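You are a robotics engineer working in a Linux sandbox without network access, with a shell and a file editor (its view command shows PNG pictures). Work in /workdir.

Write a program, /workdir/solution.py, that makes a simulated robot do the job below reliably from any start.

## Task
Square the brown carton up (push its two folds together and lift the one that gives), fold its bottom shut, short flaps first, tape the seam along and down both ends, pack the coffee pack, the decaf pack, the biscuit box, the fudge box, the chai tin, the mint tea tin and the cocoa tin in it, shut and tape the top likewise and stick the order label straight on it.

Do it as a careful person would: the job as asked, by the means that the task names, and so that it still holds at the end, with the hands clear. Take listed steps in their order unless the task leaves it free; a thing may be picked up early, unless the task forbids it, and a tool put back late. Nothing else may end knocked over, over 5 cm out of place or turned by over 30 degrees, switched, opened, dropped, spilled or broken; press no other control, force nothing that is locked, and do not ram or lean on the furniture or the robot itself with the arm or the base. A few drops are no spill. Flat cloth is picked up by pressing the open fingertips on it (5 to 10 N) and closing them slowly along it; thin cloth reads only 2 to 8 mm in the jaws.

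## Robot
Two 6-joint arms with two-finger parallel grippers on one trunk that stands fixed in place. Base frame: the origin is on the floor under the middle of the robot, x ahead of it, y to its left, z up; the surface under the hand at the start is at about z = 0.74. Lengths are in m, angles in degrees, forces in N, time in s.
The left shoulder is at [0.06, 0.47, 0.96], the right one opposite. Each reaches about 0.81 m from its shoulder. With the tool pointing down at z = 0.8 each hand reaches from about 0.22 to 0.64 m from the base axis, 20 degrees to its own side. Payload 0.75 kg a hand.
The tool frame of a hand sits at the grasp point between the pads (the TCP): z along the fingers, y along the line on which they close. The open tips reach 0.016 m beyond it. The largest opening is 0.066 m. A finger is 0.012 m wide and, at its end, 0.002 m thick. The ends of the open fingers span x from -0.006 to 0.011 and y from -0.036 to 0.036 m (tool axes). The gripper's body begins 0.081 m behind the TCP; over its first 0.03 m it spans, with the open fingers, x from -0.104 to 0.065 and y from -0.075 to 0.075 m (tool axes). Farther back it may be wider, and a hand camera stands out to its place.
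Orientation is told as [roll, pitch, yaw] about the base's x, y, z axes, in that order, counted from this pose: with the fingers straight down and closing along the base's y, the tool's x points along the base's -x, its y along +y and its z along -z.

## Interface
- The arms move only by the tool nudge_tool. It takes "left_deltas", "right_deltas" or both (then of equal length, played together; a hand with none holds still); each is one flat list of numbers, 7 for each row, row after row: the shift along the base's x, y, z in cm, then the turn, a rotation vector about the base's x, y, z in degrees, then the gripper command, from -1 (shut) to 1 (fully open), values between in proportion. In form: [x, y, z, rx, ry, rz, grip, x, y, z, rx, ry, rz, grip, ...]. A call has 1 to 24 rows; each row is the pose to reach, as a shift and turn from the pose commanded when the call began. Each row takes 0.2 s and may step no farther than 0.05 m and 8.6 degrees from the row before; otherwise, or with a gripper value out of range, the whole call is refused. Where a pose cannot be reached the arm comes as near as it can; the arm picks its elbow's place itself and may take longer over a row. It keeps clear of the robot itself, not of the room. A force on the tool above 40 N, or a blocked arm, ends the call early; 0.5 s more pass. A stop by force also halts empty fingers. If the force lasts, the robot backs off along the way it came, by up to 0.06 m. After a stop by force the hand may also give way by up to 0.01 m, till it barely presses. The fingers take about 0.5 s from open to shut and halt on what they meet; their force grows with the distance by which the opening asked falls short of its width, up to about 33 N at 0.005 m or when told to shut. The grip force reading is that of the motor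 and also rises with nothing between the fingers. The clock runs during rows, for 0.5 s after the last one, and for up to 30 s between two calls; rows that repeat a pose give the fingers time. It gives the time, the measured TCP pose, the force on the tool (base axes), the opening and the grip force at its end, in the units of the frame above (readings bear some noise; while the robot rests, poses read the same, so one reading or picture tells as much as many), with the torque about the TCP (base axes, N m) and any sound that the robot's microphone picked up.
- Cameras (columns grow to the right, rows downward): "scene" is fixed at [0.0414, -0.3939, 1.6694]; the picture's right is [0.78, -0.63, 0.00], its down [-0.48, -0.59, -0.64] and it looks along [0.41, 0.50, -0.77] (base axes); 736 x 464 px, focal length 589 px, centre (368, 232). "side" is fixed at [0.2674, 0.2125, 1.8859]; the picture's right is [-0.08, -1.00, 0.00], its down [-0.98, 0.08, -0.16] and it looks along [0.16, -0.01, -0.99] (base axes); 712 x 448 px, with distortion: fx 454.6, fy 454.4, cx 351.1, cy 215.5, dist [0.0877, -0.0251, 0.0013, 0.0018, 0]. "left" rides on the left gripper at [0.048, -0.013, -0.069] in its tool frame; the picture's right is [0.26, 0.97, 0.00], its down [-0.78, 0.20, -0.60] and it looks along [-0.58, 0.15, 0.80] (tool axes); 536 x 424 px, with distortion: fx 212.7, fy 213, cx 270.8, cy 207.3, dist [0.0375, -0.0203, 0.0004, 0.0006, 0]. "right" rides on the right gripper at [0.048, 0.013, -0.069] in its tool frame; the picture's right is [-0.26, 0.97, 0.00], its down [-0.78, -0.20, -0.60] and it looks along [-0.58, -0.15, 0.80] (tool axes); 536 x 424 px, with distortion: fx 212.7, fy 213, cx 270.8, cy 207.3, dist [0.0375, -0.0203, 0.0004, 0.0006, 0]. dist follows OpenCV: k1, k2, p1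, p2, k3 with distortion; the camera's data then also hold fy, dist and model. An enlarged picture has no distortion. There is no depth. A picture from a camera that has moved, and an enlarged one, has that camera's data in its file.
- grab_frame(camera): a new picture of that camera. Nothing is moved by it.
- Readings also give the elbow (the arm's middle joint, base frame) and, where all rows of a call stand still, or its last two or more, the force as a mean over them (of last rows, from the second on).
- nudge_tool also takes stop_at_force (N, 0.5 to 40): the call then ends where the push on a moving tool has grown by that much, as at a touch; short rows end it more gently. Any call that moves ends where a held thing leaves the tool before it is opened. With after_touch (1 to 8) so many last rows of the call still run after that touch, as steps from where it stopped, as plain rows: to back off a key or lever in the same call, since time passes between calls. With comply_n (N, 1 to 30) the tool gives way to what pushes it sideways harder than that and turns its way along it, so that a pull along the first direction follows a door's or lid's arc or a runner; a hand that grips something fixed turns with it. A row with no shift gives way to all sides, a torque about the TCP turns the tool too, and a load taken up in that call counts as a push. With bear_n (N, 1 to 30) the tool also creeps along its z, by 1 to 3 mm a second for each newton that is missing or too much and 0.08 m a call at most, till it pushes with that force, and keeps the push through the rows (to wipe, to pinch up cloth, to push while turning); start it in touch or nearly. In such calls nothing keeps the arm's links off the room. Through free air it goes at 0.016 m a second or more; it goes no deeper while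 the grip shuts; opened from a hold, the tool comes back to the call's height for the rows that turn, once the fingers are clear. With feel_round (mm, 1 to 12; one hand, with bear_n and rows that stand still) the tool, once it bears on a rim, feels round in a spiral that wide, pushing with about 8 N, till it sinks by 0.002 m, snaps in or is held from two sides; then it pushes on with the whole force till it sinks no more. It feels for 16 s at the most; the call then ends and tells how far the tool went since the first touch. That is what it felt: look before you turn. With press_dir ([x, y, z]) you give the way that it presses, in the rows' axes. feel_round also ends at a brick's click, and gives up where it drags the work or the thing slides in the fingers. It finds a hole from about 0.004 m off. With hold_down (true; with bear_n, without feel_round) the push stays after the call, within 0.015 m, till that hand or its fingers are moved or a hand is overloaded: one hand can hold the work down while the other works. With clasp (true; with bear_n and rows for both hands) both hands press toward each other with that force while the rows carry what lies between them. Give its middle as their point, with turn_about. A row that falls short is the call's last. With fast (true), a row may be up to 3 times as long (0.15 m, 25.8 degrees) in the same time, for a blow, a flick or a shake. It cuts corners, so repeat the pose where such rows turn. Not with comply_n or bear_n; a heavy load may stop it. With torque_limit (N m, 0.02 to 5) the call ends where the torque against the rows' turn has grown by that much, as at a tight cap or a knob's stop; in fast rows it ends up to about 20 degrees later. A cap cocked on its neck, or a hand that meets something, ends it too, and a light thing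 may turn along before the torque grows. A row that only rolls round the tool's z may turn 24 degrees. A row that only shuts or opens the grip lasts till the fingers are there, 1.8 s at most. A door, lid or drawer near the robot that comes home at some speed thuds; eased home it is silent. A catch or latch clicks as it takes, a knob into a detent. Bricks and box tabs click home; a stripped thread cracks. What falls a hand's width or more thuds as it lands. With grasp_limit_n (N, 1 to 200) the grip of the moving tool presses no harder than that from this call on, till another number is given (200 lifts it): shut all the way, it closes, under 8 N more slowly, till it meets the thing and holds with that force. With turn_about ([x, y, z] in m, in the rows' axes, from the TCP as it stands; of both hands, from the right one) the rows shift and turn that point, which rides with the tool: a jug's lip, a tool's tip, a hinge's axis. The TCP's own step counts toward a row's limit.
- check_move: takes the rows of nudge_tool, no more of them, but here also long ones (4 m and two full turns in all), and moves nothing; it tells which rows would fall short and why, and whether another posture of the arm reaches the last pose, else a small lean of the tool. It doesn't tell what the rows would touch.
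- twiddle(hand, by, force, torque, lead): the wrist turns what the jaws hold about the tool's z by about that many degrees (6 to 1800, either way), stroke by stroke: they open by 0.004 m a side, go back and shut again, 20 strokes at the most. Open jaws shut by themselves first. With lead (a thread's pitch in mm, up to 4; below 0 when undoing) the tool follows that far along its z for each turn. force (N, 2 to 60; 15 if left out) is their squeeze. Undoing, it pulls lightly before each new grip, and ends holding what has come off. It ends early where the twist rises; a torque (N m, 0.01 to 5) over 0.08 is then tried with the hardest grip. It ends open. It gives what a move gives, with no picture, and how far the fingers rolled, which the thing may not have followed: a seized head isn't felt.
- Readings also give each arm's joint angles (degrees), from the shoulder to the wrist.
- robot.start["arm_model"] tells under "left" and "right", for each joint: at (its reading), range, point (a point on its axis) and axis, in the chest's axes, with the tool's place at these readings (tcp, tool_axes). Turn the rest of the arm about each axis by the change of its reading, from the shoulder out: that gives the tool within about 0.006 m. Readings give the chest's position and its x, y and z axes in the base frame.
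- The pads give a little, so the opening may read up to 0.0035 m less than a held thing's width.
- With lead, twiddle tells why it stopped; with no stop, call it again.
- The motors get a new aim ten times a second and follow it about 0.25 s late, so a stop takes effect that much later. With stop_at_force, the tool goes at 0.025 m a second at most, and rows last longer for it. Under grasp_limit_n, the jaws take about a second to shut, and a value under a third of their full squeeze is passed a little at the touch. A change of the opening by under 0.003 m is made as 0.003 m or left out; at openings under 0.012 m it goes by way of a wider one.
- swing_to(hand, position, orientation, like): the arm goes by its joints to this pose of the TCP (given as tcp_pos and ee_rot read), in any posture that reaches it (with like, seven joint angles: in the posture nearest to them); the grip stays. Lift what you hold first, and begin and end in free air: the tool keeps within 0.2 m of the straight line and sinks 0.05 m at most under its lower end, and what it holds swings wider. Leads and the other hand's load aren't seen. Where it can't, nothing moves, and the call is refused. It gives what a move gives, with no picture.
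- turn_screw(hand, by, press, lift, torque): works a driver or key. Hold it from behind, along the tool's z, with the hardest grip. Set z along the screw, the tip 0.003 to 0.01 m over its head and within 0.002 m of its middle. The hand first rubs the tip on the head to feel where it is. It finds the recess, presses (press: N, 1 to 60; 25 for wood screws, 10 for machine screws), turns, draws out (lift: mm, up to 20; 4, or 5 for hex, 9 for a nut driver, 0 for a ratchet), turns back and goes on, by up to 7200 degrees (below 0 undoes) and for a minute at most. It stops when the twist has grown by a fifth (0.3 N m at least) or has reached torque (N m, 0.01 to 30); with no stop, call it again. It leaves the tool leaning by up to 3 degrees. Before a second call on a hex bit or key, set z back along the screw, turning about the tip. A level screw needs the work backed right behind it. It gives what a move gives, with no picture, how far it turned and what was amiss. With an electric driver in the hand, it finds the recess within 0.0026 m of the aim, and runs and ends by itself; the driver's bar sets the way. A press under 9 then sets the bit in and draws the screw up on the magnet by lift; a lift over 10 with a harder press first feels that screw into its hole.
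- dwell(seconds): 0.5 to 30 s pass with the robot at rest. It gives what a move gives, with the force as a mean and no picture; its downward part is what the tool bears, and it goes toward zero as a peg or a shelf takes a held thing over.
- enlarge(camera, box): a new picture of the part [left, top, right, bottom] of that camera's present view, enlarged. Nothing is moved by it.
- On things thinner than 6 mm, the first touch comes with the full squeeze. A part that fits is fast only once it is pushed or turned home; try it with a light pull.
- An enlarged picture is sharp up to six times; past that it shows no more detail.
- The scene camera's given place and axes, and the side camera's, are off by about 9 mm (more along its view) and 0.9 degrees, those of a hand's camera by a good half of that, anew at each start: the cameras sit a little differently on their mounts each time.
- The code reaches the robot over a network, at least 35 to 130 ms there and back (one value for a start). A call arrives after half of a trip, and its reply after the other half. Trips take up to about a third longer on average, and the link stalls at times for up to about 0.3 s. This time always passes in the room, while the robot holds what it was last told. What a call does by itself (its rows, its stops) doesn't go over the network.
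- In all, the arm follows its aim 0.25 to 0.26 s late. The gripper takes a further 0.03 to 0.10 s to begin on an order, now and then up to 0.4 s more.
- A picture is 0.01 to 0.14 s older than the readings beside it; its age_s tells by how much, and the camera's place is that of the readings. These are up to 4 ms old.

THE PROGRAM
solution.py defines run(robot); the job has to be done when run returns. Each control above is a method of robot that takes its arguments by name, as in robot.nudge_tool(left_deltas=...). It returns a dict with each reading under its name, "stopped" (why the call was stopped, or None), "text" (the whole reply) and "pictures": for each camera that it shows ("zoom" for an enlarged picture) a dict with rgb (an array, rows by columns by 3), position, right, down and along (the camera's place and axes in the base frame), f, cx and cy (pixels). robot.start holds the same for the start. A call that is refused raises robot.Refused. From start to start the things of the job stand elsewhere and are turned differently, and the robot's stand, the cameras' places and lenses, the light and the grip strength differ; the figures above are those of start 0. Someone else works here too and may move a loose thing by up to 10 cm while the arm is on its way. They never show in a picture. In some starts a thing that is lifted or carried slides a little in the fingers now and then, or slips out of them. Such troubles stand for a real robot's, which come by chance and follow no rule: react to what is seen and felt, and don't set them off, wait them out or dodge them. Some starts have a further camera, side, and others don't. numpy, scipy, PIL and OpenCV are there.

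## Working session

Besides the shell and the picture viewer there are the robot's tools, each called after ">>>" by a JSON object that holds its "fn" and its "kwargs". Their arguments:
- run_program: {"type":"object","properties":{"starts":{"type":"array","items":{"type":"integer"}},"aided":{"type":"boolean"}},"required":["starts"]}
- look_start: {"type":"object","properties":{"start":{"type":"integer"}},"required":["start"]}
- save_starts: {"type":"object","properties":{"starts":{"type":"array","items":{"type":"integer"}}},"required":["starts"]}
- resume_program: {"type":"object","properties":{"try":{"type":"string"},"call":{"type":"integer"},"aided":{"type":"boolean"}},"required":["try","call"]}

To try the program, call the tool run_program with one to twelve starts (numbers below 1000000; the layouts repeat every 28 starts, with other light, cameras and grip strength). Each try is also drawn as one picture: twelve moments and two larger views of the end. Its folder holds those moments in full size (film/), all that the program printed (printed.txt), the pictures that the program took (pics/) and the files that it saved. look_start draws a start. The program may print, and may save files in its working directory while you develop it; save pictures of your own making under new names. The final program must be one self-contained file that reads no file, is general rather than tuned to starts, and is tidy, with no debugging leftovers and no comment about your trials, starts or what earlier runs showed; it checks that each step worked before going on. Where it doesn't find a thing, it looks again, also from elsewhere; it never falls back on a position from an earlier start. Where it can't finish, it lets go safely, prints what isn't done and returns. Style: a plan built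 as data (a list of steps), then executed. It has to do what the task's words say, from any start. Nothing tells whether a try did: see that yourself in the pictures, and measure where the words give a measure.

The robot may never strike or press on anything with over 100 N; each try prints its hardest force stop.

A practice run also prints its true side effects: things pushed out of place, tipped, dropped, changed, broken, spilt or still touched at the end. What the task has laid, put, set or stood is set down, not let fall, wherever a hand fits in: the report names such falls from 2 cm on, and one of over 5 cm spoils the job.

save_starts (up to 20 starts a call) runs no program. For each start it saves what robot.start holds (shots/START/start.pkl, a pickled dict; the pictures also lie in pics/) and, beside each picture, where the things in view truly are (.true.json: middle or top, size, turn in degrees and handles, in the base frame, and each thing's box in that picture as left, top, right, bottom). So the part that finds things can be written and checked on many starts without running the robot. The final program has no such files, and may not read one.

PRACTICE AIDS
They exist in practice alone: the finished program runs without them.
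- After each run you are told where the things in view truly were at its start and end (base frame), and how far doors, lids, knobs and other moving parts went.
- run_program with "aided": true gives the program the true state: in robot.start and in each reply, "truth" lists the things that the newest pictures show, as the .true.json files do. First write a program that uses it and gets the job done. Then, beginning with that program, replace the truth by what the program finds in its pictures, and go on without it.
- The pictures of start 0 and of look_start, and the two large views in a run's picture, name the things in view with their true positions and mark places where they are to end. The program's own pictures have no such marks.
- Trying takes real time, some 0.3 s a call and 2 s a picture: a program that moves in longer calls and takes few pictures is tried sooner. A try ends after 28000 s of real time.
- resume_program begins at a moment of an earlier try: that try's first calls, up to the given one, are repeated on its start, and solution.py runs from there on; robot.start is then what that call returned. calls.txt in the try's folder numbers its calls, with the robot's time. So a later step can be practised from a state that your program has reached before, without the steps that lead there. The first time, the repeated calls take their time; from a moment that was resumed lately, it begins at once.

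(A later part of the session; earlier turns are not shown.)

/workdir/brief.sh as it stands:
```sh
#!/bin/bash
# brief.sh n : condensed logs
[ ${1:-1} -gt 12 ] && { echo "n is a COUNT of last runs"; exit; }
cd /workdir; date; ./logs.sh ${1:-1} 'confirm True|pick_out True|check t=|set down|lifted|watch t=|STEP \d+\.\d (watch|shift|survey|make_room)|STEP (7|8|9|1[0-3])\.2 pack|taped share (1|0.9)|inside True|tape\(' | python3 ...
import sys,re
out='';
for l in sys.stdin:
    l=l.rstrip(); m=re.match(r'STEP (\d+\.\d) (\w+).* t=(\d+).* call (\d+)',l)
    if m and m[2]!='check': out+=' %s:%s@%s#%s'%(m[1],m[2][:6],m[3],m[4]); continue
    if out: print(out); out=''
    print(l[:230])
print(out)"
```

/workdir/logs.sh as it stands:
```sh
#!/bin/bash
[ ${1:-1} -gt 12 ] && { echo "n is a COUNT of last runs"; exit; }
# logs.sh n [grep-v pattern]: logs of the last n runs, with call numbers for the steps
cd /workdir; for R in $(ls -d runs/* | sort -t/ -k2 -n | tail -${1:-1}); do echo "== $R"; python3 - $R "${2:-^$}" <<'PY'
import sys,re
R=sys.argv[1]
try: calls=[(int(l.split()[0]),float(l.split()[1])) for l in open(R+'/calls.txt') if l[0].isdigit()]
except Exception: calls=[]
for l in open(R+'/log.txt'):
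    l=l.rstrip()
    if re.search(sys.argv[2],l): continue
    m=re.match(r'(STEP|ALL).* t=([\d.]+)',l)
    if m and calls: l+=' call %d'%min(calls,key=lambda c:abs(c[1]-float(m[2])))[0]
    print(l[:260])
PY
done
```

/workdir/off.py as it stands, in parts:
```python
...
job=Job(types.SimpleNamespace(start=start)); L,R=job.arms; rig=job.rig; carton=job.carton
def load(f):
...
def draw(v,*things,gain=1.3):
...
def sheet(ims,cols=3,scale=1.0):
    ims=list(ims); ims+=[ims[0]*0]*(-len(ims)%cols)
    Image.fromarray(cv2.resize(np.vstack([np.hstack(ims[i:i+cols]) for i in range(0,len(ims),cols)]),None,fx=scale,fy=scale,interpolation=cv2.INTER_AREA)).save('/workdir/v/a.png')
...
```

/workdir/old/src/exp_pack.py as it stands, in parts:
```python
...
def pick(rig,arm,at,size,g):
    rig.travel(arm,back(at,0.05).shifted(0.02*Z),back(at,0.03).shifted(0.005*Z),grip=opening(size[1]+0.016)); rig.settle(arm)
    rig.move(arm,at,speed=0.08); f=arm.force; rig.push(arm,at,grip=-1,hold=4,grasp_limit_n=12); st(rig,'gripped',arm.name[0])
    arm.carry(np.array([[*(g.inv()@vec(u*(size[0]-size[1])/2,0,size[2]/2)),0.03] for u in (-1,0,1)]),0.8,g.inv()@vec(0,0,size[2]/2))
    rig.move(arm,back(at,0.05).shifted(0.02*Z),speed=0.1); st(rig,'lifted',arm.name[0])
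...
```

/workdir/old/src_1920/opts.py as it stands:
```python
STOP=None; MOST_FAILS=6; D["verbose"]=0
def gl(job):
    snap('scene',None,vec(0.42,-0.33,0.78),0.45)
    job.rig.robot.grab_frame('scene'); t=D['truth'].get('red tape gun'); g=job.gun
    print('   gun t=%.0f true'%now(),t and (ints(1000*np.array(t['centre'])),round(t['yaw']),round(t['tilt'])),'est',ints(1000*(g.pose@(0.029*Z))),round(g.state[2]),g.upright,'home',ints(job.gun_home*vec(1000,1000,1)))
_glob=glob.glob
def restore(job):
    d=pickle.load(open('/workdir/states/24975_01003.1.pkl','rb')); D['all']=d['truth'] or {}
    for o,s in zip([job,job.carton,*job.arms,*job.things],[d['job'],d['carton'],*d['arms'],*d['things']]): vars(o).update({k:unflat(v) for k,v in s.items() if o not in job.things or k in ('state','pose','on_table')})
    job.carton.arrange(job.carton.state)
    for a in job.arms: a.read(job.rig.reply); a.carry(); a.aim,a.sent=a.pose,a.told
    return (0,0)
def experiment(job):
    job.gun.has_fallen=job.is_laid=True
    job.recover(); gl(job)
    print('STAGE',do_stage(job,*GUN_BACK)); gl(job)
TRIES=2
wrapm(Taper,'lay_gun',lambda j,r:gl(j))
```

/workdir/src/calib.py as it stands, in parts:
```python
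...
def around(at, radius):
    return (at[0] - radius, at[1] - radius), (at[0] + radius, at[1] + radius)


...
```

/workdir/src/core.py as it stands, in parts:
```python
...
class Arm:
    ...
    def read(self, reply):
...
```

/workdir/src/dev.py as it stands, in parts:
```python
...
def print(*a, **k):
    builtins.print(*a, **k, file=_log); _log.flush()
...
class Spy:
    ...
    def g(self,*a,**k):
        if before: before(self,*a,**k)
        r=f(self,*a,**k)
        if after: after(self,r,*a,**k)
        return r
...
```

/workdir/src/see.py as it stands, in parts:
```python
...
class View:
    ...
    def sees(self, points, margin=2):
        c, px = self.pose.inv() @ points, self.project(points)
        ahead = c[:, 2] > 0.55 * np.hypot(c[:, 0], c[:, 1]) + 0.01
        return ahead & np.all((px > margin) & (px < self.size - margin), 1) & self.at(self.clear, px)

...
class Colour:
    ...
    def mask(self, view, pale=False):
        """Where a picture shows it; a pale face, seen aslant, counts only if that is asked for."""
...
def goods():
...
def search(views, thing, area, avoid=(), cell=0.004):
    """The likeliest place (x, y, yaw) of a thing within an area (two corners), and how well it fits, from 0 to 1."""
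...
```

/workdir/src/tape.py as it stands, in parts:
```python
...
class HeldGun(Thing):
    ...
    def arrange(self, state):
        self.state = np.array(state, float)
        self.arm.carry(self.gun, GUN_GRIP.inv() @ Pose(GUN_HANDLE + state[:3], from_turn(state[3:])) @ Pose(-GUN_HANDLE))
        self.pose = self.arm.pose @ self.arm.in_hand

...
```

>>> {"fn": "run_program", "kwargs": {"starts": [57,58,59,63,65,70], "aided": true}}

```text
start 57: the program ran to its end; ended at 1006 s after 661 calls; force stops 0; side effects: none; picture: runs/194_start57/film.png
truly, at the start (base frame, m): brown carton middle [0.408, 0.033, 0.742], turned -78.0 degrees; coffee pack middle [0.328, 0.335, 0.757], turned 0.0 degrees; brown carton inside top [0.365, 0.024, 0.828], turned -78.0 degrees; decaf pack middle [0.347, 0.465, 0.757], turned 122.0 degrees; biscuit box middle [0.499, 0.284, 0.755], turned 96.0 degrees; fudge box middle [0.665, 0.375, 0.754], turned 103.0 degrees; chai tin middle [0.64, 0.28, 0.758], turned -71.0 degrees; mint tea tin middle [0.449, 0.468, 0.758], turned 162.0 degrees; cocoa tin middle [0.361, 0.208, 0.758], turned -166.0 degrees; order label middle [0.73, -0.256, 0.815], turned -62.0 degrees; brown carton left bottom flap middle [0.313, 0.049, 0.749], turned to 0.0 degrees (shut 90.0, open 0.0); brown carton front bottom flap middle [0.316, 0.013, 0.742], turned to 0.0 degrees (shut 90.0, open 0.0); brown carton left wall middle [0.401, 0.067, 0.749], turned to 2.0 degrees (shut 90.0, open 0.0); brown carton back bottom flap middle [0.352, -0.153, 0.752], turned to 0.0 degrees (shut 90.0, open 0.0); brown carton back wall middle [0.443, -0.133, 0.752], turned to 178.0 degrees (shut 90.0, open 0.0); brown carton left top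 flap middle [0.489, 0.086, 0.749], turned to 0.0 degrees (shut 90.0, open 0.0)
truly, at the end (base frame, m): brown carton middle [0.418, 0.027, 0.792], turned -21.0 degrees; coffee pack middle [0.364, 0.018, 0.764], turned -21.0 degrees; biscuit box middle [0.321, -0.095, 0.762], turned 158.0 degrees; fudge box middle [0.422, -0.133, 0.761], turned 159.0 degrees; chai tin middle [0.444, -0.086, 0.765], turned -111.0 degrees; mint tea tin middle [0.389, -0.058, 0.761], turned 70.0 degrees; cocoa tin middle [0.34, -0.041, 0.765], turned 158.0 degrees; order label middle [0.368, -0.098, 0.845], turned -111.0 degrees; brown carton back top flap middle [0.377, -0.097, 0.843], turned to 90.2 degrees (shut 90.0, open 0.0); brown carton front top flap middle [0.402, -0.013, 0.843], turned to 90.2 degrees (shut 90.0, open 0.0); brown carton left top flap middle [0.317, -0.025, 0.839], turned to 90.0 degrees (shut 90.0, open 0.0); brown carton back wall middle [0.361, -0.137, 0.792], turned to 92.2 degrees (shut 90.0, open 0.0); brown carton right top flap middle [0.462, -0.085, 0.839], turned to 90.0 degrees (shut 90.0, open 0.0); red tape gun middle [0.455, -0.373, 0.769], turned 14.0 degrees; brown carton left wall middle [0.276, -0.011, 0.792], turned to 87.8 degrees (shut 90.0, open 0.0); brown carton right wall middle [0.503, -0.1, 0.792], turned to 87.8 degrees (shut 90.0, open 0.0)
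truly, parts that move: brown carton left bottom flap turns from 90 (shut) to 0 (open) degrees: 0 at the start, 0 to 153.7 on the way, 89.7 at the end; brown carton front bottom flap turns from 90 (shut) to 0 (open) degrees: 0 at the start, 0 to 90.3 on the way, 90 at the end; brown carton left wall turns from 90 (shut) to 0 (open) degrees: 2 at the start, 2 to 135 on the way, 87.8 at the end; brown carton back bottom flap turns from 90 (shut) to 0 (open) degrees: 0 at the start, -0.4 to 90.3 on the way, 90 at the end; brown carton back wall turns from 90 (shut) to 0 (open) degrees: 178 at the start, 45 to 178 on the way, 92.2 at the end; brown carton left top flap turns from 90 (shut) to 0 (open) degrees: 0 at the start, 0 to 129.4 on the way, 90 at the end; brown carton back top flap turns from 90 (shut) to 0 (open) degrees: 0 at the start, -3 to 90.3 on the way, 90.2 at the end; brown carton front top flap turns from 90 (shut) to 0 (open) degrees: 0 at the start, 0 to 90.3 on the way, 90.2 at the end

start 58: the program ran to its end; ended at 1088 s after 686 calls; force stops 0; side effects: none; picture: runs/194_start58/film.png
truly, at the start (base frame, m): brown carton middle [0.438, -0.018, 0.742], turned -89.0 degrees; coffee pack middle [0.412, 0.181, 0.757], turned 102.0 degrees; brown carton inside top [0.394, -0.018, 0.828], turned -89.0 degrees; decaf pack middle [0.637, 0.222, 0.757], turned 70.0 degrees; biscuit box middle [0.528, 0.225, 0.755], turned -124.0 degrees; fudge box middle [0.63, 0.378, 0.754], turned -68.0 degrees; chai tin middle [0.314, 0.175, 0.758], turned 170.0 degrees; mint tea tin middle [0.36, 0.369, 0.758], turned 5.0 degrees; cocoa tin middle [0.479, 0.333, 0.758], turned -6.0 degrees; order label middle [0.686, -0.296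, 0.815], turned -106.0 degrees; brown carton front bottom flap middle [0.344, -0.019, 0.742], turned to 0.0 degrees (shut 90.0, open 0.0); brown carton left bottom flap middle [0.348, 0.017, 0.749], turned to 0.0 degrees (shut 90.0, open 0.0); brown carton back bottom flap middle [0.346, -0.188, 0.752], turned to 0.0 degrees (shut 90.0, open 0.0); brown carton left wall middle [0.438, 0.018, 0.749], turned to 2.0 degrees (shut 90.0, open 0.0); brown carton back wall middle [0.44, -0.187, 0.752], turned to 178.0 degrees (shut 90.0, open 0.0); brown carton right bottom flap middle [0.351, -0.223, 0.745], turned to -0.0 degrees (shut 90.0, open 0.0)
truly, at the end (base frame, m): brown carton middle [0.42, 0.029, 0.792], turned -21.0 degrees; coffee pack middle [0.363, 0.02, 0.764], turned 162.0 degrees; decaf pack middle [0.461, -0.015, 0.764], turned 159.0 degrees; biscuit box middle [0.325, -0.094, 0.762], turned 160.0 degrees; fudge box middle [0.425, -0.132, 0.761], turned -22.0 degrees; chai tin middle [0.451, -0.08, 0.765], turned -21.0 degrees; cocoa tin middle [0.347, -0.038, 0.765], turned -22.0 degrees; order label middle [0.376, -0.097, 0.845], turned -111.0 degrees; brown carton back top flap middle [0.38, -0.095, 0.843], turned to 90.2 degrees (shut 90.0, open 0.0); brown carton front top flap middle [0.405, -0.011, 0.843], turned to 90.2 degrees (shut 90.0, open 0.0); brown carton right top flap middle [0.465, -0.082, 0.839], turned to 90.0 degrees (shut 90.0, open 0.0); brown carton left top flap middle [0.319, -0.024, 0.839], turned to 90.0 degrees (shut 90.0, open 0.0); brown carton back wall middle [0.365, -0.136, 0.792], turned to 92.2 degrees (shut 90.0, open 0.0); red tape gun middle [0.417, -0.425, 0.769], turned 10.0 degrees; brown carton left wall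 middle [0.278, -0.01, 0.792], turned to 87.8 degrees (shut 90.0, open 0.0); brown carton right wall middle [0.506, -0.096, 0.792], turned to 87.8 degrees (shut 90.0, open 0.0)
truly, parts that move: brown carton front bottom flap turns from 90 (shut) to 0 (open) degrees: 0 at the start, 0 to 90.4 on the way, 90 at the end; brown carton left bottom flap turns from 90 (shut) to 0 (open) degrees: 0 at the start, 0 to 154.2 on the way, 89.7 at the end; brown carton back bottom flap turns from 90 (shut) to 0 (open) degrees: 0 at the start, -0.5 to 90.4 on the way, 90 at the end; brown carton left wall turns from 90 (shut) to 0 (open) degrees: 2 at the start, 2 to 135 on the way, 87.8 at the end; brown carton back wall turns from 90 (shut) to 0 (open) degrees: 178 at the start, 45 to 178 on the way, 92.2 at the end; brown carton right bottom flap turns from 90 (shut) to 0 (open) degrees: -0 at the start, -0 to 151.8 on the way, 89.7 at the end; brown carton left top flap turns from 90 (shut) to 0 (open) degrees: 0 at the start, 0 to 129.5 on the way, 90 at the end; brown carton front top flap turns from 90 (shut) to 0 (open) degrees: 0 at the start, -0.1 to 90.3 on the way, 90.2 at the end

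start 59: the program ran to its end; ended at 1066 s after 692 calls; force stops 0; side effects: none; picture: runs/194_start59/film.png
truly, at the start (base frame, m): brown carton middle [0.382, -0.042, 0.742], turned -93.0 degrees; coffee pack middle [0.33, 0.193, 0.757], turned 96.0 degrees; brown carton inside top [0.338, -0.04, 0.828], turned -93.0 degrees; decaf pack middle [0.42, 0.185, 0.757], turned 114.0 degrees; biscuit box middle [0.516, 0.173, 0.755], turned -90.0 degrees; fudge box middle [0.572, 0.002, 0.754], turned -92.0 degrees; chai tin middle [0.589, 0.359, 0.758], turned 19.0 degrees; mint tea tin middle [0.331, 0.407, 0.758], turned -38.0 degrees; cocoa tin middle [0.508, 0.296, 0.758], turned 43.0 degrees; order label middle [0.7, -0.373, 0.815], turned -84.0 degrees; brown carton left wall middle [0.384, -0.007, 0.749], turned to 2.0 degrees (shut 90.0, open 0.0); brown carton left bottom flap middle [0.294, -0.003, 0.749], turned to 0.0 degrees (shut 90.0, open 0.0); brown carton front bottom flap middle [0.288, -0.038, 0.742], turned to 0.0 degrees (shut 90.0, open 0.0); brown carton left top flap middle [0.474, -0.012, 0.749], turned to 0.0 degrees (shut 90.0, open 0.0); brown carton front top flap middle [0.476, -0.047, 0.742], turned to 0.0 degrees (shut 90.0, open 0.0); brown carton back wall middle [0.374, -0.212, 0.752], turned to 178.0 degrees (shut 90.0, open 0.0)
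truly, at the end (base frame, m): brown carton middle [0.423, 0.025, 0.792], turned -21.0 degrees; coffee pack middle [0.369, 0.017, 0.764], turned -22.0 degrees; decaf pack middle [0.465, -0.022, 0.764], turned 158.0 degrees; biscuit box middle [0.321, -0.092, 0.762], turned 154.0 degrees; fudge box middle [0.423, -0.136, 0.761], turned 159.0 degrees; chai tin middle [0.448, -0.082, 0.765], turned -22.0 degrees; mint tea tin middle [0.397, -0.062, 0.761], turned -112.0 degrees; cocoa tin middle [0.344, -0.038, 0.765], turned 68.0 degrees; order label middle [0.373, -0.099, 0.845], turned -111.0 degrees; brown carton back top flap middle [0.381, -0.099, 0.843], turned to 90.2 degrees (shut 90.0, open 0.0); brown carton front top flap middle [0.407, -0.016, 0.843], turned to 90.2 degrees (shut 90.0, open 0.0); brown carton right top flap middle [0.467, -0.087, 0.839], turned to 90.0 degrees (shut 90.0, open 0.0); brown carton left top flap middle [0.321, -0.028, 0.839], turned to 90.0 degrees (shut 90.0, open 0.0); brown carton back wall middle [0.366, -0.139, 0.792], turned to 92.3 degrees (shut 90.0, open 0.0); red tape gun middle [0.412, -0.473, 0.769], turned 10.0 degrees; brown carton left wall middle [0.281, -0.013, 0.792], turned to 87.7 degrees (shut 90.0, open 0.0)
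truly, parts that move: brown carton left wall turns from 90 (shut) to 0 (open) degrees: 2 at the start, 2 to 135 on the way, 87.7 at the end; brown carton left bottom flap turns from 90 (shut) to 0 (open) degrees: 0 at the start, 0 to 153.9 on the way, 89.7 at the end; brown carton front bottom flap turns from 90 (shut) to 0 (open) degrees: 0 at the start, 0 to 90.4 on the way, 90 at the end; brown carton left top flap turns from 90 (shut) to 0 (open) degrees: 0 at the start, 0 to 129.5 on the way, 90 at the end; brown carton front top flap turns from 90 (shut) to 0 (open) degrees: 0 at the start, 0 to 90.3 on the way, 90.2 at the end; brown carton back wall turns from 90 (shut) to 0 (open) degrees: 178 at the start, 45 to 178 on the way, 92.3 at the end; brown carton back top flap turns from 90 (shut) to 0 (open) degrees: 0 at the start, -1.4 to 90.3 on the way, 90.2 at the end; brown carton right top flap turns from 90 (shut) to 0 (open) degrees: -0 at the start, -0.1 to 129.5 on the way, 90 at the end

start 63: the program ran to its end; ended at 1005 s after 688 calls; force stops 0; side effects: none; picture: runs/194_start63/film.png
truly, at the start (base frame, m): brown carton middle [0.432, 0.075, 0.742], turned -86.0 degrees; coffee pack middle [0.333, 0.344, 0.757], turned 131.0 degrees; brown carton inside top [0.388, 0.072, 0.828], turned -86.0 degrees; decaf pack middle [0.618, 0.335, 0.757], turned 42.0 degrees; biscuit box middle [0.638, 0.468, 0.755], turned -9.0 degrees; fudge box middle [0.505, 0.384, 0.754], turned 35.0 degrees; chai tin middle [0.315, 0.532, 0.758], turned 121.0 degrees; mint tea tin middle [0.458, 0.472, 0.758], turned 82.0 degrees; cocoa tin middle [0.638, 0.169, 0.758], turned -173.0 degrees; order label middle [0.725, -0.273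, 0.815], turned -116.0 degrees; brown carton front bottom flap middle [0.339, 0.068, 0.742], turned to 0.0 degrees (shut 90.0, open 0.0); brown carton left bottom flap middle [0.34, 0.103, 0.749], turned to 0.0 degrees (shut 90.0, open 0.0); brown carton back bottom flap middle [0.351, -0.101, 0.752], turned to 0.0 degrees (shut 90.0, open 0.0); brown carton right bottom flap middle [0.357, -0.136, 0.745], turned to -0.0 degrees (shut 90.0, open 0.0); brown carton left wall middle [0.43, 0.11, 0.749], turned to 2.0 degrees (shut 90.0, open 0.0); brown carton back wall middle [0.444, -0.095, 0.752], turned to 178.0 degrees (shut 90.0, open 0.0)
truly, at the end (base frame, m): brown carton middle [0.413, 0.025, 0.792], turned -21.0 degrees; coffee pack middle [0.361, 0.016, 0.764], turned 159.0 degrees; brown carton inside top [0.383, -0.057, 0.748], turned -21.0 degrees; decaf pack middle [0.456, -0.021, 0.764], turned -21.0 degrees; biscuit box middle [0.32, -0.093, 0.762], turned 153.0 degrees; fudge box middle [0.416, -0.135, 0.761], turned -21.0 degrees; chai tin middle [0.444, -0.082, 0.765], turned -22.0 degrees; mint tea tin middle [0.389, -0.059, 0.761], turned -22.0 degrees; cocoa tin middle [0.337, -0.038, 0.765], turned -21.0 degrees; order label middle [0.36, -0.097, 0.845], turned -111.0 degrees; brown carton back top flap middle [0.374, -0.1, 0.843], turned to 90.2 degrees (shut 90.0, open 0.0); red tape gun middle [0.412, -0.329, 0.769], turned 9.0 degrees; brown carton front top flap middle [0.398, -0.016, 0.843], turned to 90.2 degrees (shut 90.0, open 0.0); brown carton right top flap middle [0.459, -0.087, 0.839], turned to 90.0 degrees (shut 90.0, open 0.0); brown carton back wall middle [0.358, -0.14, 0.792], turned to 92.3 degrees (shut 90.0, open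 0.0); brown carton left top flap middle [0.313, -0.029, 0.839], turned to 90.0 degrees (shut 90.0, open 0.0)
truly, parts that move: brown carton front bottom flap turns from 90 (shut) to 0 (open) degrees: 0 at the start, 0 to 90.4 on the way, 90 at the end; brown carton left bottom flap turns from 90 (shut) to 0 (open) degrees: 0 at the start, 0 to 153.7 on the way, 89.7 at the end; brown carton back bottom flap turns from 90 (shut) to 0 (open) degrees: 0 at the start, -1 to 90.3 on the way, 90 at the end; brown carton right bottom flap turns from 90 (shut) to 0 (open) degrees: -0 at the start, -0 to 151.4 on the way, 89.7 at the end; brown carton left wall turns from 90 (shut) to 0 (open) degrees: 2 at the start, 2 to 135 on the way, 87.7 at the end; brown carton back wall turns from 90 (shut) to 0 (open) degrees: 178 at the start, 45 to 178 on the way, 92.3 at the end; brown carton back top flap turns from 90 (shut) to 0 (open) degrees: 0 at the start, -1.9 to 90.3 on the way, 90.2 at the end; brown carton front top flap turns from 90 (shut) to 0 (open) degrees: 0 at the start, -0.6 to 90.3 on the way, 90.2 at the end

start 65: the program ran to its end; ended at 1088 s after 703 calls; force stops 0; side effects: none; picture: runs/194_start65/film.png
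truly, at the start (base frame, m): brown carton middle [0.413, 0.019, 0.742], turned -91.0 degrees; coffee pack middle [0.328, 0.225, 0.757], turned -6.0 degrees; brown carton inside top [0.369, 0.019, 0.828], turned -91.0 degrees; decaf pack middle [0.419, 0.219, 0.757], turned -88.0 degrees; biscuit box middle [0.539, 0.229, 0.755], turned 94.0 degrees; fudge box middle [0.476, 0.345, 0.754], turned 92.0 degrees; chai tin middle [0.347, 0.406, 0.758], turned -111.0 degrees; mint tea tin middle [0.659, 0.37, 0.758], turned -123.0 degrees; cocoa tin middle [0.562, 0.368, 0.758], turned -120.0 degrees; order label middle [0.73, -0.353, 0.815], turned -76.0 degrees; brown carton front bottom flap middle [0.319, 0.02, 0.742], turned to 0.0 degrees (shut 90.0, open 0.0); brown carton left bottom flap middle [0.324, 0.055, 0.749], turned to 0.0 degrees (shut 90.0, open 0.0); brown carton left wall middle [0.414, 0.054, 0.749], turned to 2.0 degrees (shut 90.0, open 0.0); brown carton back bottom flap middle [0.318, -0.15, 0.752], turned to 0.0 degrees (shut 90.0, open 0.0); brown carton back wall middle [0.411, -0.151, 0.752], turned to 178.0 degrees (shut 90.0, open 0.0); brown carton right bottom flap middle [0.321, -0.185, 0.745], turned to -0.0 degrees (shut 90.0, open 0.0)
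truly, at the end (base frame, m): brown carton middle [0.421, 0.024, 0.792], turned -22.0 degrees; coffee pack middle [0.363, 0.018, 0.764], turned -20.0 degrees; decaf pack middle [0.462, -0.023, 0.764], turned -20.0 degrees; biscuit box middle [0.319, -0.093, 0.762], turned 156.0 degrees; fudge box middle [0.421, -0.137, 0.761], turned 158.0 degrees; chai tin middle [0.446, -0.087, 0.765], turned 158.0 degrees; mint tea tin middle [0.392, -0.058, 0.761], turned -110.0 degrees; cocoa tin middle [0.341, -0.038, 0.765], turned -111.0 degrees; order label middle [0.368, -0.1, 0.845], turned -112.0 degrees; red tape gun middle [0.459, -0.425, 0.769], turned 10.0 degrees; brown carton back wall middle [0.36, -0.139, 0.792], turned to 91.4 degrees (shut 90.0, open 0.0); brown carton front top flap middle [0.405, -0.016, 0.843], turned to 90.2 degrees (shut 90.0, open 0.0); brown carton left top flap middle [0.318, -0.027, 0.839], turned to 90.0 degrees (shut 90.0, open 0.0); brown carton back top flap middle [0.376, -0.099, 0.843], turned to 90.2 degrees (shut 90.0, open 0.0); brown carton right wall middle [0.504, -0.103, 0.792], turned to 88.6 degrees (shut 90.0, open 0.0); label feeder middle [0.757, -0.348, 0.777], turned -74.0 degrees
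truly, parts that move: brown carton front bottom flap turns from 90 (shut) to 0 (open) degrees: 0 at the start, -0.1 to 90.4 on the way, 90 at the end; brown carton left bottom flap turns from 90 (shut) to 0 (open) degrees: 0 at the start, 0 to 153.9 on the way, 89.7 at the end; brown carton left wall turns from 90 (shut) to 0 (open) degrees: 2 at the start, 2 to 135 on the way, 88.6 at the end; brown carton back bottom flap turns from 90 (shut) to 0 (open) degrees: 0 at the start, -0.5 to 90.4 on the way, 90 at the end; brown carton back wall turns from 90 (shut) to 0 (open) degrees: 178 at the start, 45 to 178 on the way, 91.4 at the end; brown carton right bottom flap turns from 90 (shut) to 0 (open) degrees: -0 at the start, -0 to 151 on the way, 89.8 at the end; brown carton front top flap turns from 90 (shut) to 0 (open) degrees: 0 at the start, 0 to 90.3 on the way, 90.2 at the end; brown carton left top flap turns from 90 (shut) to 0 (open) degrees: 0 at the start, 0 to 129.5 on the way, 90 at the end

start 70: the program ran to its end; ended at 973 s after 639 calls; force stops 0; side effects: none; picture: runs/194_start70/film.png
truly, at the start (base frame, m): brown carton middle [0.4, 0.065, 0.742], turned -90.0 degrees; coffee pack middle [0.358, 0.385, 0.757], turned -163.0 degrees; brown carton inside top [0.355, 0.065, 0.828], turned -90.0 degrees; decaf pack middle [0.623, 0.361, 0.757], turned -174.0 degrees; biscuit box middle [0.333, 0.485, 0.755], turned -90.0 degrees; fudge box middle [0.575, 0.464, 0.754], turned 37.0 degrees; chai tin middle [0.458, 0.279, 0.758], turned 102.0 degrees; mint tea tin middle [0.474, 0.482, 0.758], turned 23.0 degrees; cocoa tin middle [0.364, 0.285, 0.758], turned -137.0 degrees; order label middle [0.645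, -0.32, 0.815], turned -90.0 degrees; brown carton front bottom flap middle [0.306, 0.065, 0.742], turned to 0.0 degrees (shut 90.0, open 0.0); brown carton left bottom flap middle [0.31, 0.1, 0.749], turned to 0.0 degrees (shut 90.0, open 0.0); brown carton left wall middle [0.4, 0.1, 0.749], turned to 2.0 degrees (shut 90.0, open 0.0); brown carton back bottom flap middle [0.306, -0.105, 0.752], turned to 0.0 degrees (shut 90.0, open 0.0); brown carton back wall middle [0.4, -0.105, 0.752], turned to 178.0 degrees (shut 90.0, open 0.0); brown carton right bottom flap middle [0.31, -0.14, 0.745], turned to -0.0 degrees (shut 90.0, open 0.0)
truly, at the end (base frame, m): brown carton middle [0.416, 0.03, 0.792], turned -21.0 degrees; coffee pack middle [0.368, 0.02, 0.764], turned 159.0 degrees; brown carton inside top [0.385, -0.051, 0.748], turned -21.0 degrees; decaf pack middle [0.46, -0.016, 0.764], turned 159.0 degrees; biscuit box middle [0.322, -0.094, 0.762], turned -20.0 degrees; fudge box middle [0.422, -0.131, 0.761], turned -21.0 degrees; chai tin middle [0.445, -0.076, 0.765], turned 70.0 degrees; mint tea tin middle [0.395, -0.057, 0.761], turned -110.0 degrees; cocoa tin middle [0.344, -0.038, 0.765], turned -111.0 degrees; order label middle [0.37, -0.095, 0.845], turned -110.0 degrees; brown carton back top flap middle [0.376, -0.094, 0.843], turned to 90.2 degrees (shut 90.0, open 0.0); brown carton front top flap middle [0.4, -0.01, 0.843], turned to 90.2 degrees (shut 90.0, open 0.0); red tape gun middle [0.411, -0.381, 0.769], turned 6.0 degrees; brown carton right top flap middle [0.461, -0.081, 0.839], turned to 90.0 degrees (shut 90.0, open 0.0); brown carton back wall middle [0.361, -0.135, 0.792], turned to 92.3 degrees (shut 90.0, open 0.0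); brown carton left top flap middle [0.315, -0.023, 0.839], turned to 90.0 degrees (shut 90.0, open 0.0)
truly, parts that move: brown carton front bottom flap turns from 90 (shut) to 0 (open) degrees: 0 at the start, 0 to 90.4 on the way, 90 at the end; brown carton left bottom flap turns from 90 (shut) to 0 (open) degrees: 0 at the start, 0 to 154.3 on the way, 89.7 at the end; brown carton left wall turns from 90 (shut) to 0 (open) degrees: 2 at the start, 2 to 135 on the way, 87.7 at the end; brown carton back bottom flap turns from 90 (shut) to 0 (open) degrees: 0 at the start, 0 to 90.3 on the way, 90 at the end; brown carton back wall turns from 90 (shut) to 0 (open) degrees: 178 at the start, 45 to 178 on the way, 92.3 at the end; brown carton right bottom flap turns from 90 (shut) to 0 (open) degrees: -0 at the start, -0 to 152.1 on the way, 89.7 at the end; brown carton back top flap turns from 90 (shut) to 0 (open) degrees: 0 at the start, -1.3 to 90.3 on the way, 90.2 at the end; brown carton front top flap turns from 90 (shut) to 0 (open) degrees: 0 at the start, -0.4 to 90.3 on the way, 90.2 at the end
```

```bash
cd /workdir; ./brief.sh 6 | grep -v "^ [0-9]*\.[0-9]:" | cut -c1-190
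```

```text
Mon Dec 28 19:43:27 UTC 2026
== runs/194_start57
  >> t=300.4 heard: snap
     t=300.4 roller (-127,-1,-31) tilt -0.0 skew -1.8 pitch 48 F(-3,0,-1) load 4.0 o22.0 left (-5,-2,4)
   taped share 0.04
   pick_out False q0.00 coco(69,3,2)
   confirm False q0.00 coco(69,3,2)
   pick_out False q0.00 coco(69,3,2)
   pick_out False q0.00 coco(69,3,2)
   pick_out False q0.00 coco(69,3,2)
   pick_out False q0.00 coco(69,3,2)
  >> t=901.9 heard: snap
     t=901.9 roller (-129,2,-31) tilt -0.3 skew -1.4 pitch 48 F(-5,3,2) load 4.0 o22.0 left (-4,-2,4)
   has label True q0.00
   labelled True label at(-3,-48,1) yaw 0.8 tilt 0 est (389,-54,793) y-22 sh87 U(88,86,87,89) | err(-1,1,1) -0.5 up(0,0,10) phi88 bT=90 fT=90 lT=90 rT=90
ALL DONE t=1006 real 1512 call 661
== runs/194_start58
   spare place coffee pack (390,275,0)
  >> t=330.7 heard: snap
     t=330.7 roller (-126,0,-32) tilt -0.1 skew -1.8 pitch 48 F(-2,0,-1) load 4.0 o21.8 left (-4,-3,4)
   taped share 0.00
   turn decaf pack (635,223,69)
   turned t=507 (669,224,-81)
   turn decaf pack (669,224,-81)
   turned t=525 (624,193,-82)
  >> t=993.6 heard: snap
     t=993.6 roller (-130,2,-32) tilt -0.4 skew -1.0 pitch 48 F(-4,2,1) load 4.0 o21.8 left (-5,-3,4)
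   has label True q0.00
   labelled True label at(3,-45,1) yaw 0.2 tilt 0 est (390,-54,793) y-21 sh87 U(88,88,88,90) | err(-2,-1,1) -0.5 up(0,0,10) phi88 bT=90 fT=90 lT=90 rT=90
ALL DONE t=1087 real 1585 call 683
== runs/194_start59
   turn fudge box (572,3,-91)
   turned t=89 (573,-143,-92)
  >> t=321.2 heard: snap
     t=321.2 roller (-129,0,-31) tilt -0.3 skew -1.6 pitch 48 F(-3,0,1) load 4.0 o22.0 left (-4,-3,5)
   taped share 0.00
  >> t=537.1 heard: thud / stopped in row 5 (left hand): the held thing left the tool; the commanded pose is now the measured one
   FAILED t=537.1 | l p(468,65,978) e(0,0,0) r0.0 F(-2,2,-1) o16.8 | r p(318,-305,1068) e(0,0,0) r0.0 F(-1,0,-1) o66.0
    est (385,-51,793) y-54 sh87 U(0,1,1,0) | err(0,2,1) -0.4 up(0,0,10) phi88 fB=90 lB=90
pack the biscuit box: stopped in row 5 (left hand): the held thing left the tool; the commanded pose is now the measured one
   recovered t=554
STEP 10.3 check false t=559.0 call 340
  >> t=972.3 heard: snap
     t=972.3 roller (-130,0,-31) tilt 0.1 skew -1.1 pitch 48 F(-6,4,2) load 4.0 o22.0 left (-3,-2,5)
   has label True q0.00
   labelled True label at(-3,-47,1) yaw 0.9 tilt 0 est (394,-56,793) y-22 sh86 U(88,89,88,89) | err(-1,1,1) -0.6 up(0,0,10) phi88 bT=90 fT=90 lT=90 rT=90
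ALL DONE t=1065 real 1503 call 688
== runs/194_start63
  >> t=288.1 heard: snap
     t=288.1 roller (-130,1,-30) tilt -0.4 skew -1.4 pitch 48 F(-3,2,0) load 4.0 o21.9 left (-4,-2,3)
   taped share 0.00
   spare place cocoa tin (540,200,60)
  >> t=923.1 heard: snap
     t=923.1 roller (-128,1,-31) tilt 0.1 skew -0.9 pitch 48 F(-5,2,2) load 4.0 o22.1 left (-3,-3,3)
   has label True q0.00
   labelled True label at(-17,-52,1) yaw 0.4 tilt 0 est (395,-55,793) y-21 sh86 U(88,91,87,92) | err(9,2,1) -1.0 up(0,0,10) phi88 bT=90 fT=90 lT=90 rT=90
ALL DONE t=1005 real 1443 call 684
== runs/194_start65
  >> t=290.4 heard: snap
     t=290.4 roller (-129,1,-30) tilt -0.3 skew -1.4 pitch 48 F(-4,1,0) load 4.0 o21.7 left (-5,-4,4)
   taped share 0.00
  >> t=630.9 stopped in row 6 (left hand): the held thing left the tool; the commanded pose is now the measured one
   FAILED t=630.9 | l p(630,390,853) e(0,0,0) r0.0 F(-4,0,-1) o24.1 | r p(321,-304,1070) e(0,0,0) r0.0 F(-2,1,-1) o66.1
    est (387,-50,793) y-54 sh88 U(1,1,1,0) | err(1,2,1) 0.4 up(0,0,10) phi89
pack the mint tea tin: stopped in row 6 (left hand): the held thing left the tool; the commanded pose is now the measured one
   recovered t=650
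STEP 13.3 check false t=653.6 call 413
  >> t=947.0 heard: snap
     t=947.0 roller (-128,0,-31) tilt 0.1 skew -1.1 pitch 48 F(-5,3,2) load 4.0 o21.7 left (-4,-3,4)
  >> t=968.6 heard: thud / stopped in row 19 (right hand): the held thing left the tool; the commanded pose is now the measured one
   FAILED t=968.6 | l p(378,212,1072) e(0,0,0) r0.0 F(-2,1,0) o65.8 | r p(435,-425,858) e(0,0,0) r0.0 F(-2,0,-1) o0.0
    est (392,-55,793) y-22 sh88 U(90,89,87,85) | err(1,2,1) -0.1 up(0,0,10) phi89 bT=90 fT=90 lT=90 rT=90
shut and tape the top: stopped in row 19 (right hand): the held thing left the tool; the commanded pose is now the measured one
   recovered t=987
   has label True q0.00
   labelled True label at(-6,-50,1) yaw -0.2 tilt 0 est (392,-56,793) y-22 sh88 U(85,86,83,83) | err(1,2,1) 0.0 up(0,0,10) phi89 bT=90 fT=90 lT=90 rT=90
ALL DONE t=1087 real 1597 call 700
== runs/194_start70
  >> t=275.9 heard: snap
     t=275.9 roller (-124,-1,-31) tilt 0.1 skew -2.1 pitch 48 F(-2,1,-1) load 4.0 o22.4 left (-4,-3,5)
   taped share 0.00
  >> t=880.7 heard: snap, rip
     t=880.7 roller (-130,-4,-39) tilt 0.1 skew -0.9 pitch 36 F(-4,3,0) load 3.6 o22.0 left (-3,-3,5) rip
  >> t=882.9 heard: snap
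     t=882.9 roller (-130,1,-31) tilt 0.1 skew -0.9 pitch 48 F(-5,2,2) load 4.0 o22.0 left (-3,-2,5)
   has label True q0.00
   labelled True label at(-3,-47,1) yaw 1.0 tilt 0 est (390,-52,793) y-21 sh87 U(86,87,84,83) | err(2,1,1) -0.5 up(0,0,10) phi88 bT=90 fT=90 lT=90 rT=90
ALL DONE t=972 real 1470 call 635
```

```bash
cd /workdir; grep -n -A14 "pack cocoa" runs/194_start57/log.txt | cut -c1-160; cat > /tmp/t.py <<'EOF'
exec(open('/workdir/off.py').read())
ims=[]
for f in sorted(glob.glob('/workdir/runs/194_start57/v0[67]*pick.pkl'))[:6]:
    V,d=load(f); t=d['truth']['cocoa tin']; g=job.goods['cocoa tin']; print(f[-16:],t['centre'],g.state,search(V,g,around(t['centre'],0.1)),'sees',V[0].sees(np.array([t['centre']])))
    g.arrange([*t['centre'][:2],t['yaw']]); im=draw(V[0],g); m=g.blocks[0][0].mask(V[0]); ims.append(im)
sheet(ims,3,0.8)
EOF
./py /tmp/t.py
```

```text
101:STEP 14.2 pack cocoa tin t=647.4
102-   pick_out False q0.00 coco(69,3,2)
103-   confirm False q0.00 coco(69,3,2)
104-   pick_out False q0.00 coco(69,3,2)
105-   pick_out False q0.00 coco(69,3,2)
106-   pick_out False q0.00 coco(69,3,2)
107-   pick_out False q0.00 coco(69,3,2)
108-   pick_out True q0.72 coco(-1,2,-2)
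109-   confirm True q0.72 coco(0,1,0)
110-   confirm True q0.88 coco(-2,1,-1)
111-   lifted cocoa tin t=678 left g(2,0,34) z(0,0,-100) o47.6
112-   set down t=690.8 | l p(351,-9,781) e(-1,1,-3) r0.4 F(2,-2,2) o55.6
113-   inside True fit 0.40 at(-52,-5,-78) yaw -1 tilt 0
114-STEP 15.0 watch  t=700.6
115-   watch t=706 m0.96 q0.89 n4 est (384,-48,793) y-55 sh87 U(-1,1,1,-1) | err(-1,2,1) -0.3 up(0,0,10) phi88 
7/v0654_pick.pkl [0.291, 0.207, 0.758] [ 0.3597  0.21   13.4614] (array([ 0.287 ,  0.151 , 28.5578]), 0.14014564454555511) sees [ True]
7/v0656_pick.pkl [0.291, 0.207, 0.758] [ 0.3597  0.21   13.4614] (array([ 0.247 ,  0.195 , 16.2981]), 0.14147469401359558) sees [ True]
7/v0657_pick.pkl [0.291, 0.207, 0.758] [ 0.3597  0.21   13.4614] (array([ 0.311 ,  0.215 , 28.5578]), 0.4069482386112213) sees [ True]
7/v0659_pick.pkl [0.291, 0.207, 0.758] [ 0.3597  0.21   13.4614] (array([0.279 , 0.207 , 4.0385]), 0.40119391679763794) sees [ True]
7/v0663_pick.pkl [0.291, 0.207, 0.758] [ 0.3597  0.21   13.4614] (array([ 0.215 ,  0.111 , 16.2981]), 0.2425006777048111) sees [ True]
7/v0665_pick.pkl [0.291, 0.207, 0.758] [0.2897 0.2085 9.2562] (array([0.291 , 0.211 , 4.0385]), 0.7069426774978638) sees [ True]
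```

View /workdir/v/a.png

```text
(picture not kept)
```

```bash
cd /workdir; grep -h "labelled" runs/1[6-9]*/log.txt | sed 's/ est.*//' | awk '{print $4,$6,$8}' | tr '\n' ';'; echo; grep -n "LABEL_PLACE =" src/label.py
```

```text
at(-1,-39,1) 0.3 0;at(-2,-40,1) 1.6 0;at(1,-47,1) 0.3 0;at(-4,-45,1) 0.6 0;at(6,-42,1) 0.1 0;at(-2,-47,1) 2.1 0;at(0,-44,1) 0.8 0;at(-8,-46,1) 0.2 0;at(473,-208,-29) 18.9 0;at(6,-41,1) -0.1 0;at(4,-39,1) 0.8 0;at(4,-40,1) 0.0 0;at(-11,-57,1) 1.2 0;at(4,-44,1) 0.2 0;at(-2,-50,1) 0.3 0;at(2,-40,1) 0.8 0;at(-1,-43,1) -1.5 0;at(2,-42,1) 1.2 0;at(7,-36,1) 0.7 0;at(-2,-47,1) 0.1 0;at(-10,-44,1) 0.3 0;at(-5,-48,1) 0.2 0;at(-8,-47,1) 0.2 0;at(5,-38,1) 2.0 0;at(-3,-48,1) 0.8 0;at(3,-45,1) 0.2 0;at(-3,-47,1) 0.9 0;at(-17,-52,1) 0.4 0;at(-6,-50,1) -0.2 0;at(-3,-47,1) 1.0 0;
3:LABEL_PLACE = Pose((0, -0.043, BOARD / 2))  # on the carton's top, beside the seam
```

View /workdir/runs/194_start63/end.png

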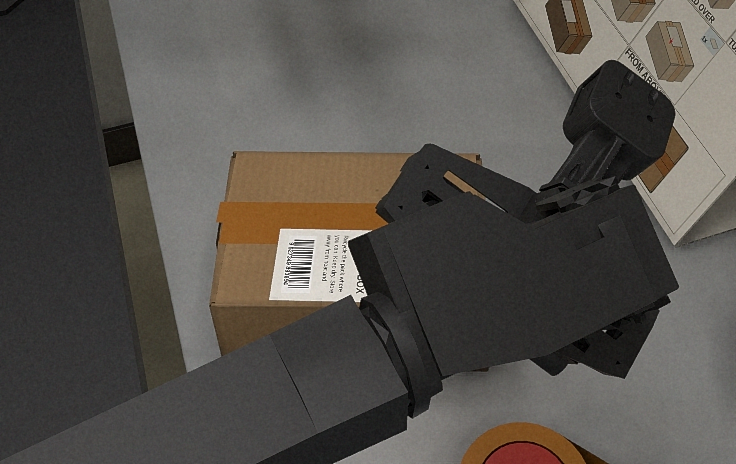

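```bash
cd /workdir; cat build.sh; wc -l src/*; head -30 src/label.py; cat src/opts.py
```

```text
#!/bin/bash
# build.sh [final] : concatenates the sources into solution.py
cd /workdir; F="core see calib rig job fold tape pack label plan"; [ "$1" != final ] && F="$F dev opts"
for f in $F; do [ -f src/$f.py ] && { cat src/$f.py; echo; echo; }; done | sed -e :a -e '/^\n*$/{$d;N;ba' -e '}' > solution.py; python3 -m py_compile solution.py
    85 src/calib.py
   254 src/core.py
   212 src/dev.py
   299 src/fold.py
   226 src/job.py
    90 src/label.py
     1 src/opts.py
   255 src/pack.py
    87 src/plan.py
   226 src/rig.py
   468 src/see.py
   195 src/tape.py
  2398 total
# ---------------------------------------------------------------- the job: the label

LABEL_PLACE = Pose((0, -0.043, BOARD / 2))  # on the carton's top, beside the seam
LABEL_BEND = vec(-0.019, 0, 0)  # where the label bends when its free end is raised


class Labeller(Packer):
    """Takes the label from its feeder and sticks it on."""

    is_laid = False

    def lookalikes(self):
        """Those and the label, once it hides a part of the carton."""
        return super().lookalikes() + ([self.carton.top @ LABEL_PLACE @ block((0.13, 0.09, 0.001))] if self.is_laid else [])

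    def take_label(self):
        """Pinches the label's free end, bending it up, and peels the label off its feeder."""
        rig, right, label = self.rig, self.right, self.label
        sheet = lambda: label.pose @ Pose(label.size[2] * Z)
        beside = lambda frame, grip, *way: [frame @ Pose((x, 0, z)) @ grip for x, z in way]
        coming, leaving = [(-0.08, 0.05), (-0.04, -0.012), (-0.004, -0.012)], [(-0.02, 0.004), (-0.07, 0.045), (-0.09, 0.105)]

        def plan():
            room, options = rig.clearance(right, 0.03, self.obstacles(label)), []
            for tilt, skew, roll in product((30, 35, 42), (10, -10, 20, -20, 30, -30), (1, -1)):
                grip = Pose(LABEL_BEND, rot(Y, tilt)) @ fingertip(-0.022 * X, rot(Z, skew) @ tool_axes(X, roll * Z))
                scores = [ease(right, beside(sheet(), grip, *coming, *leaving), room),
                          ease(right, beside(self.carton.top @ LABEL_PLACE, grip, (0.024, 0.1), (0, 0), (-0.06, 0.04)))]
                options.append((less(all(scores) and sum(scores) or None, abs(tilt - 35) / 3 + abs(skew) / 10), grip))
            grip = best_of(options, "take the label")
STOP=None; MOST_FAILS=6; D["verbose"]=0
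```

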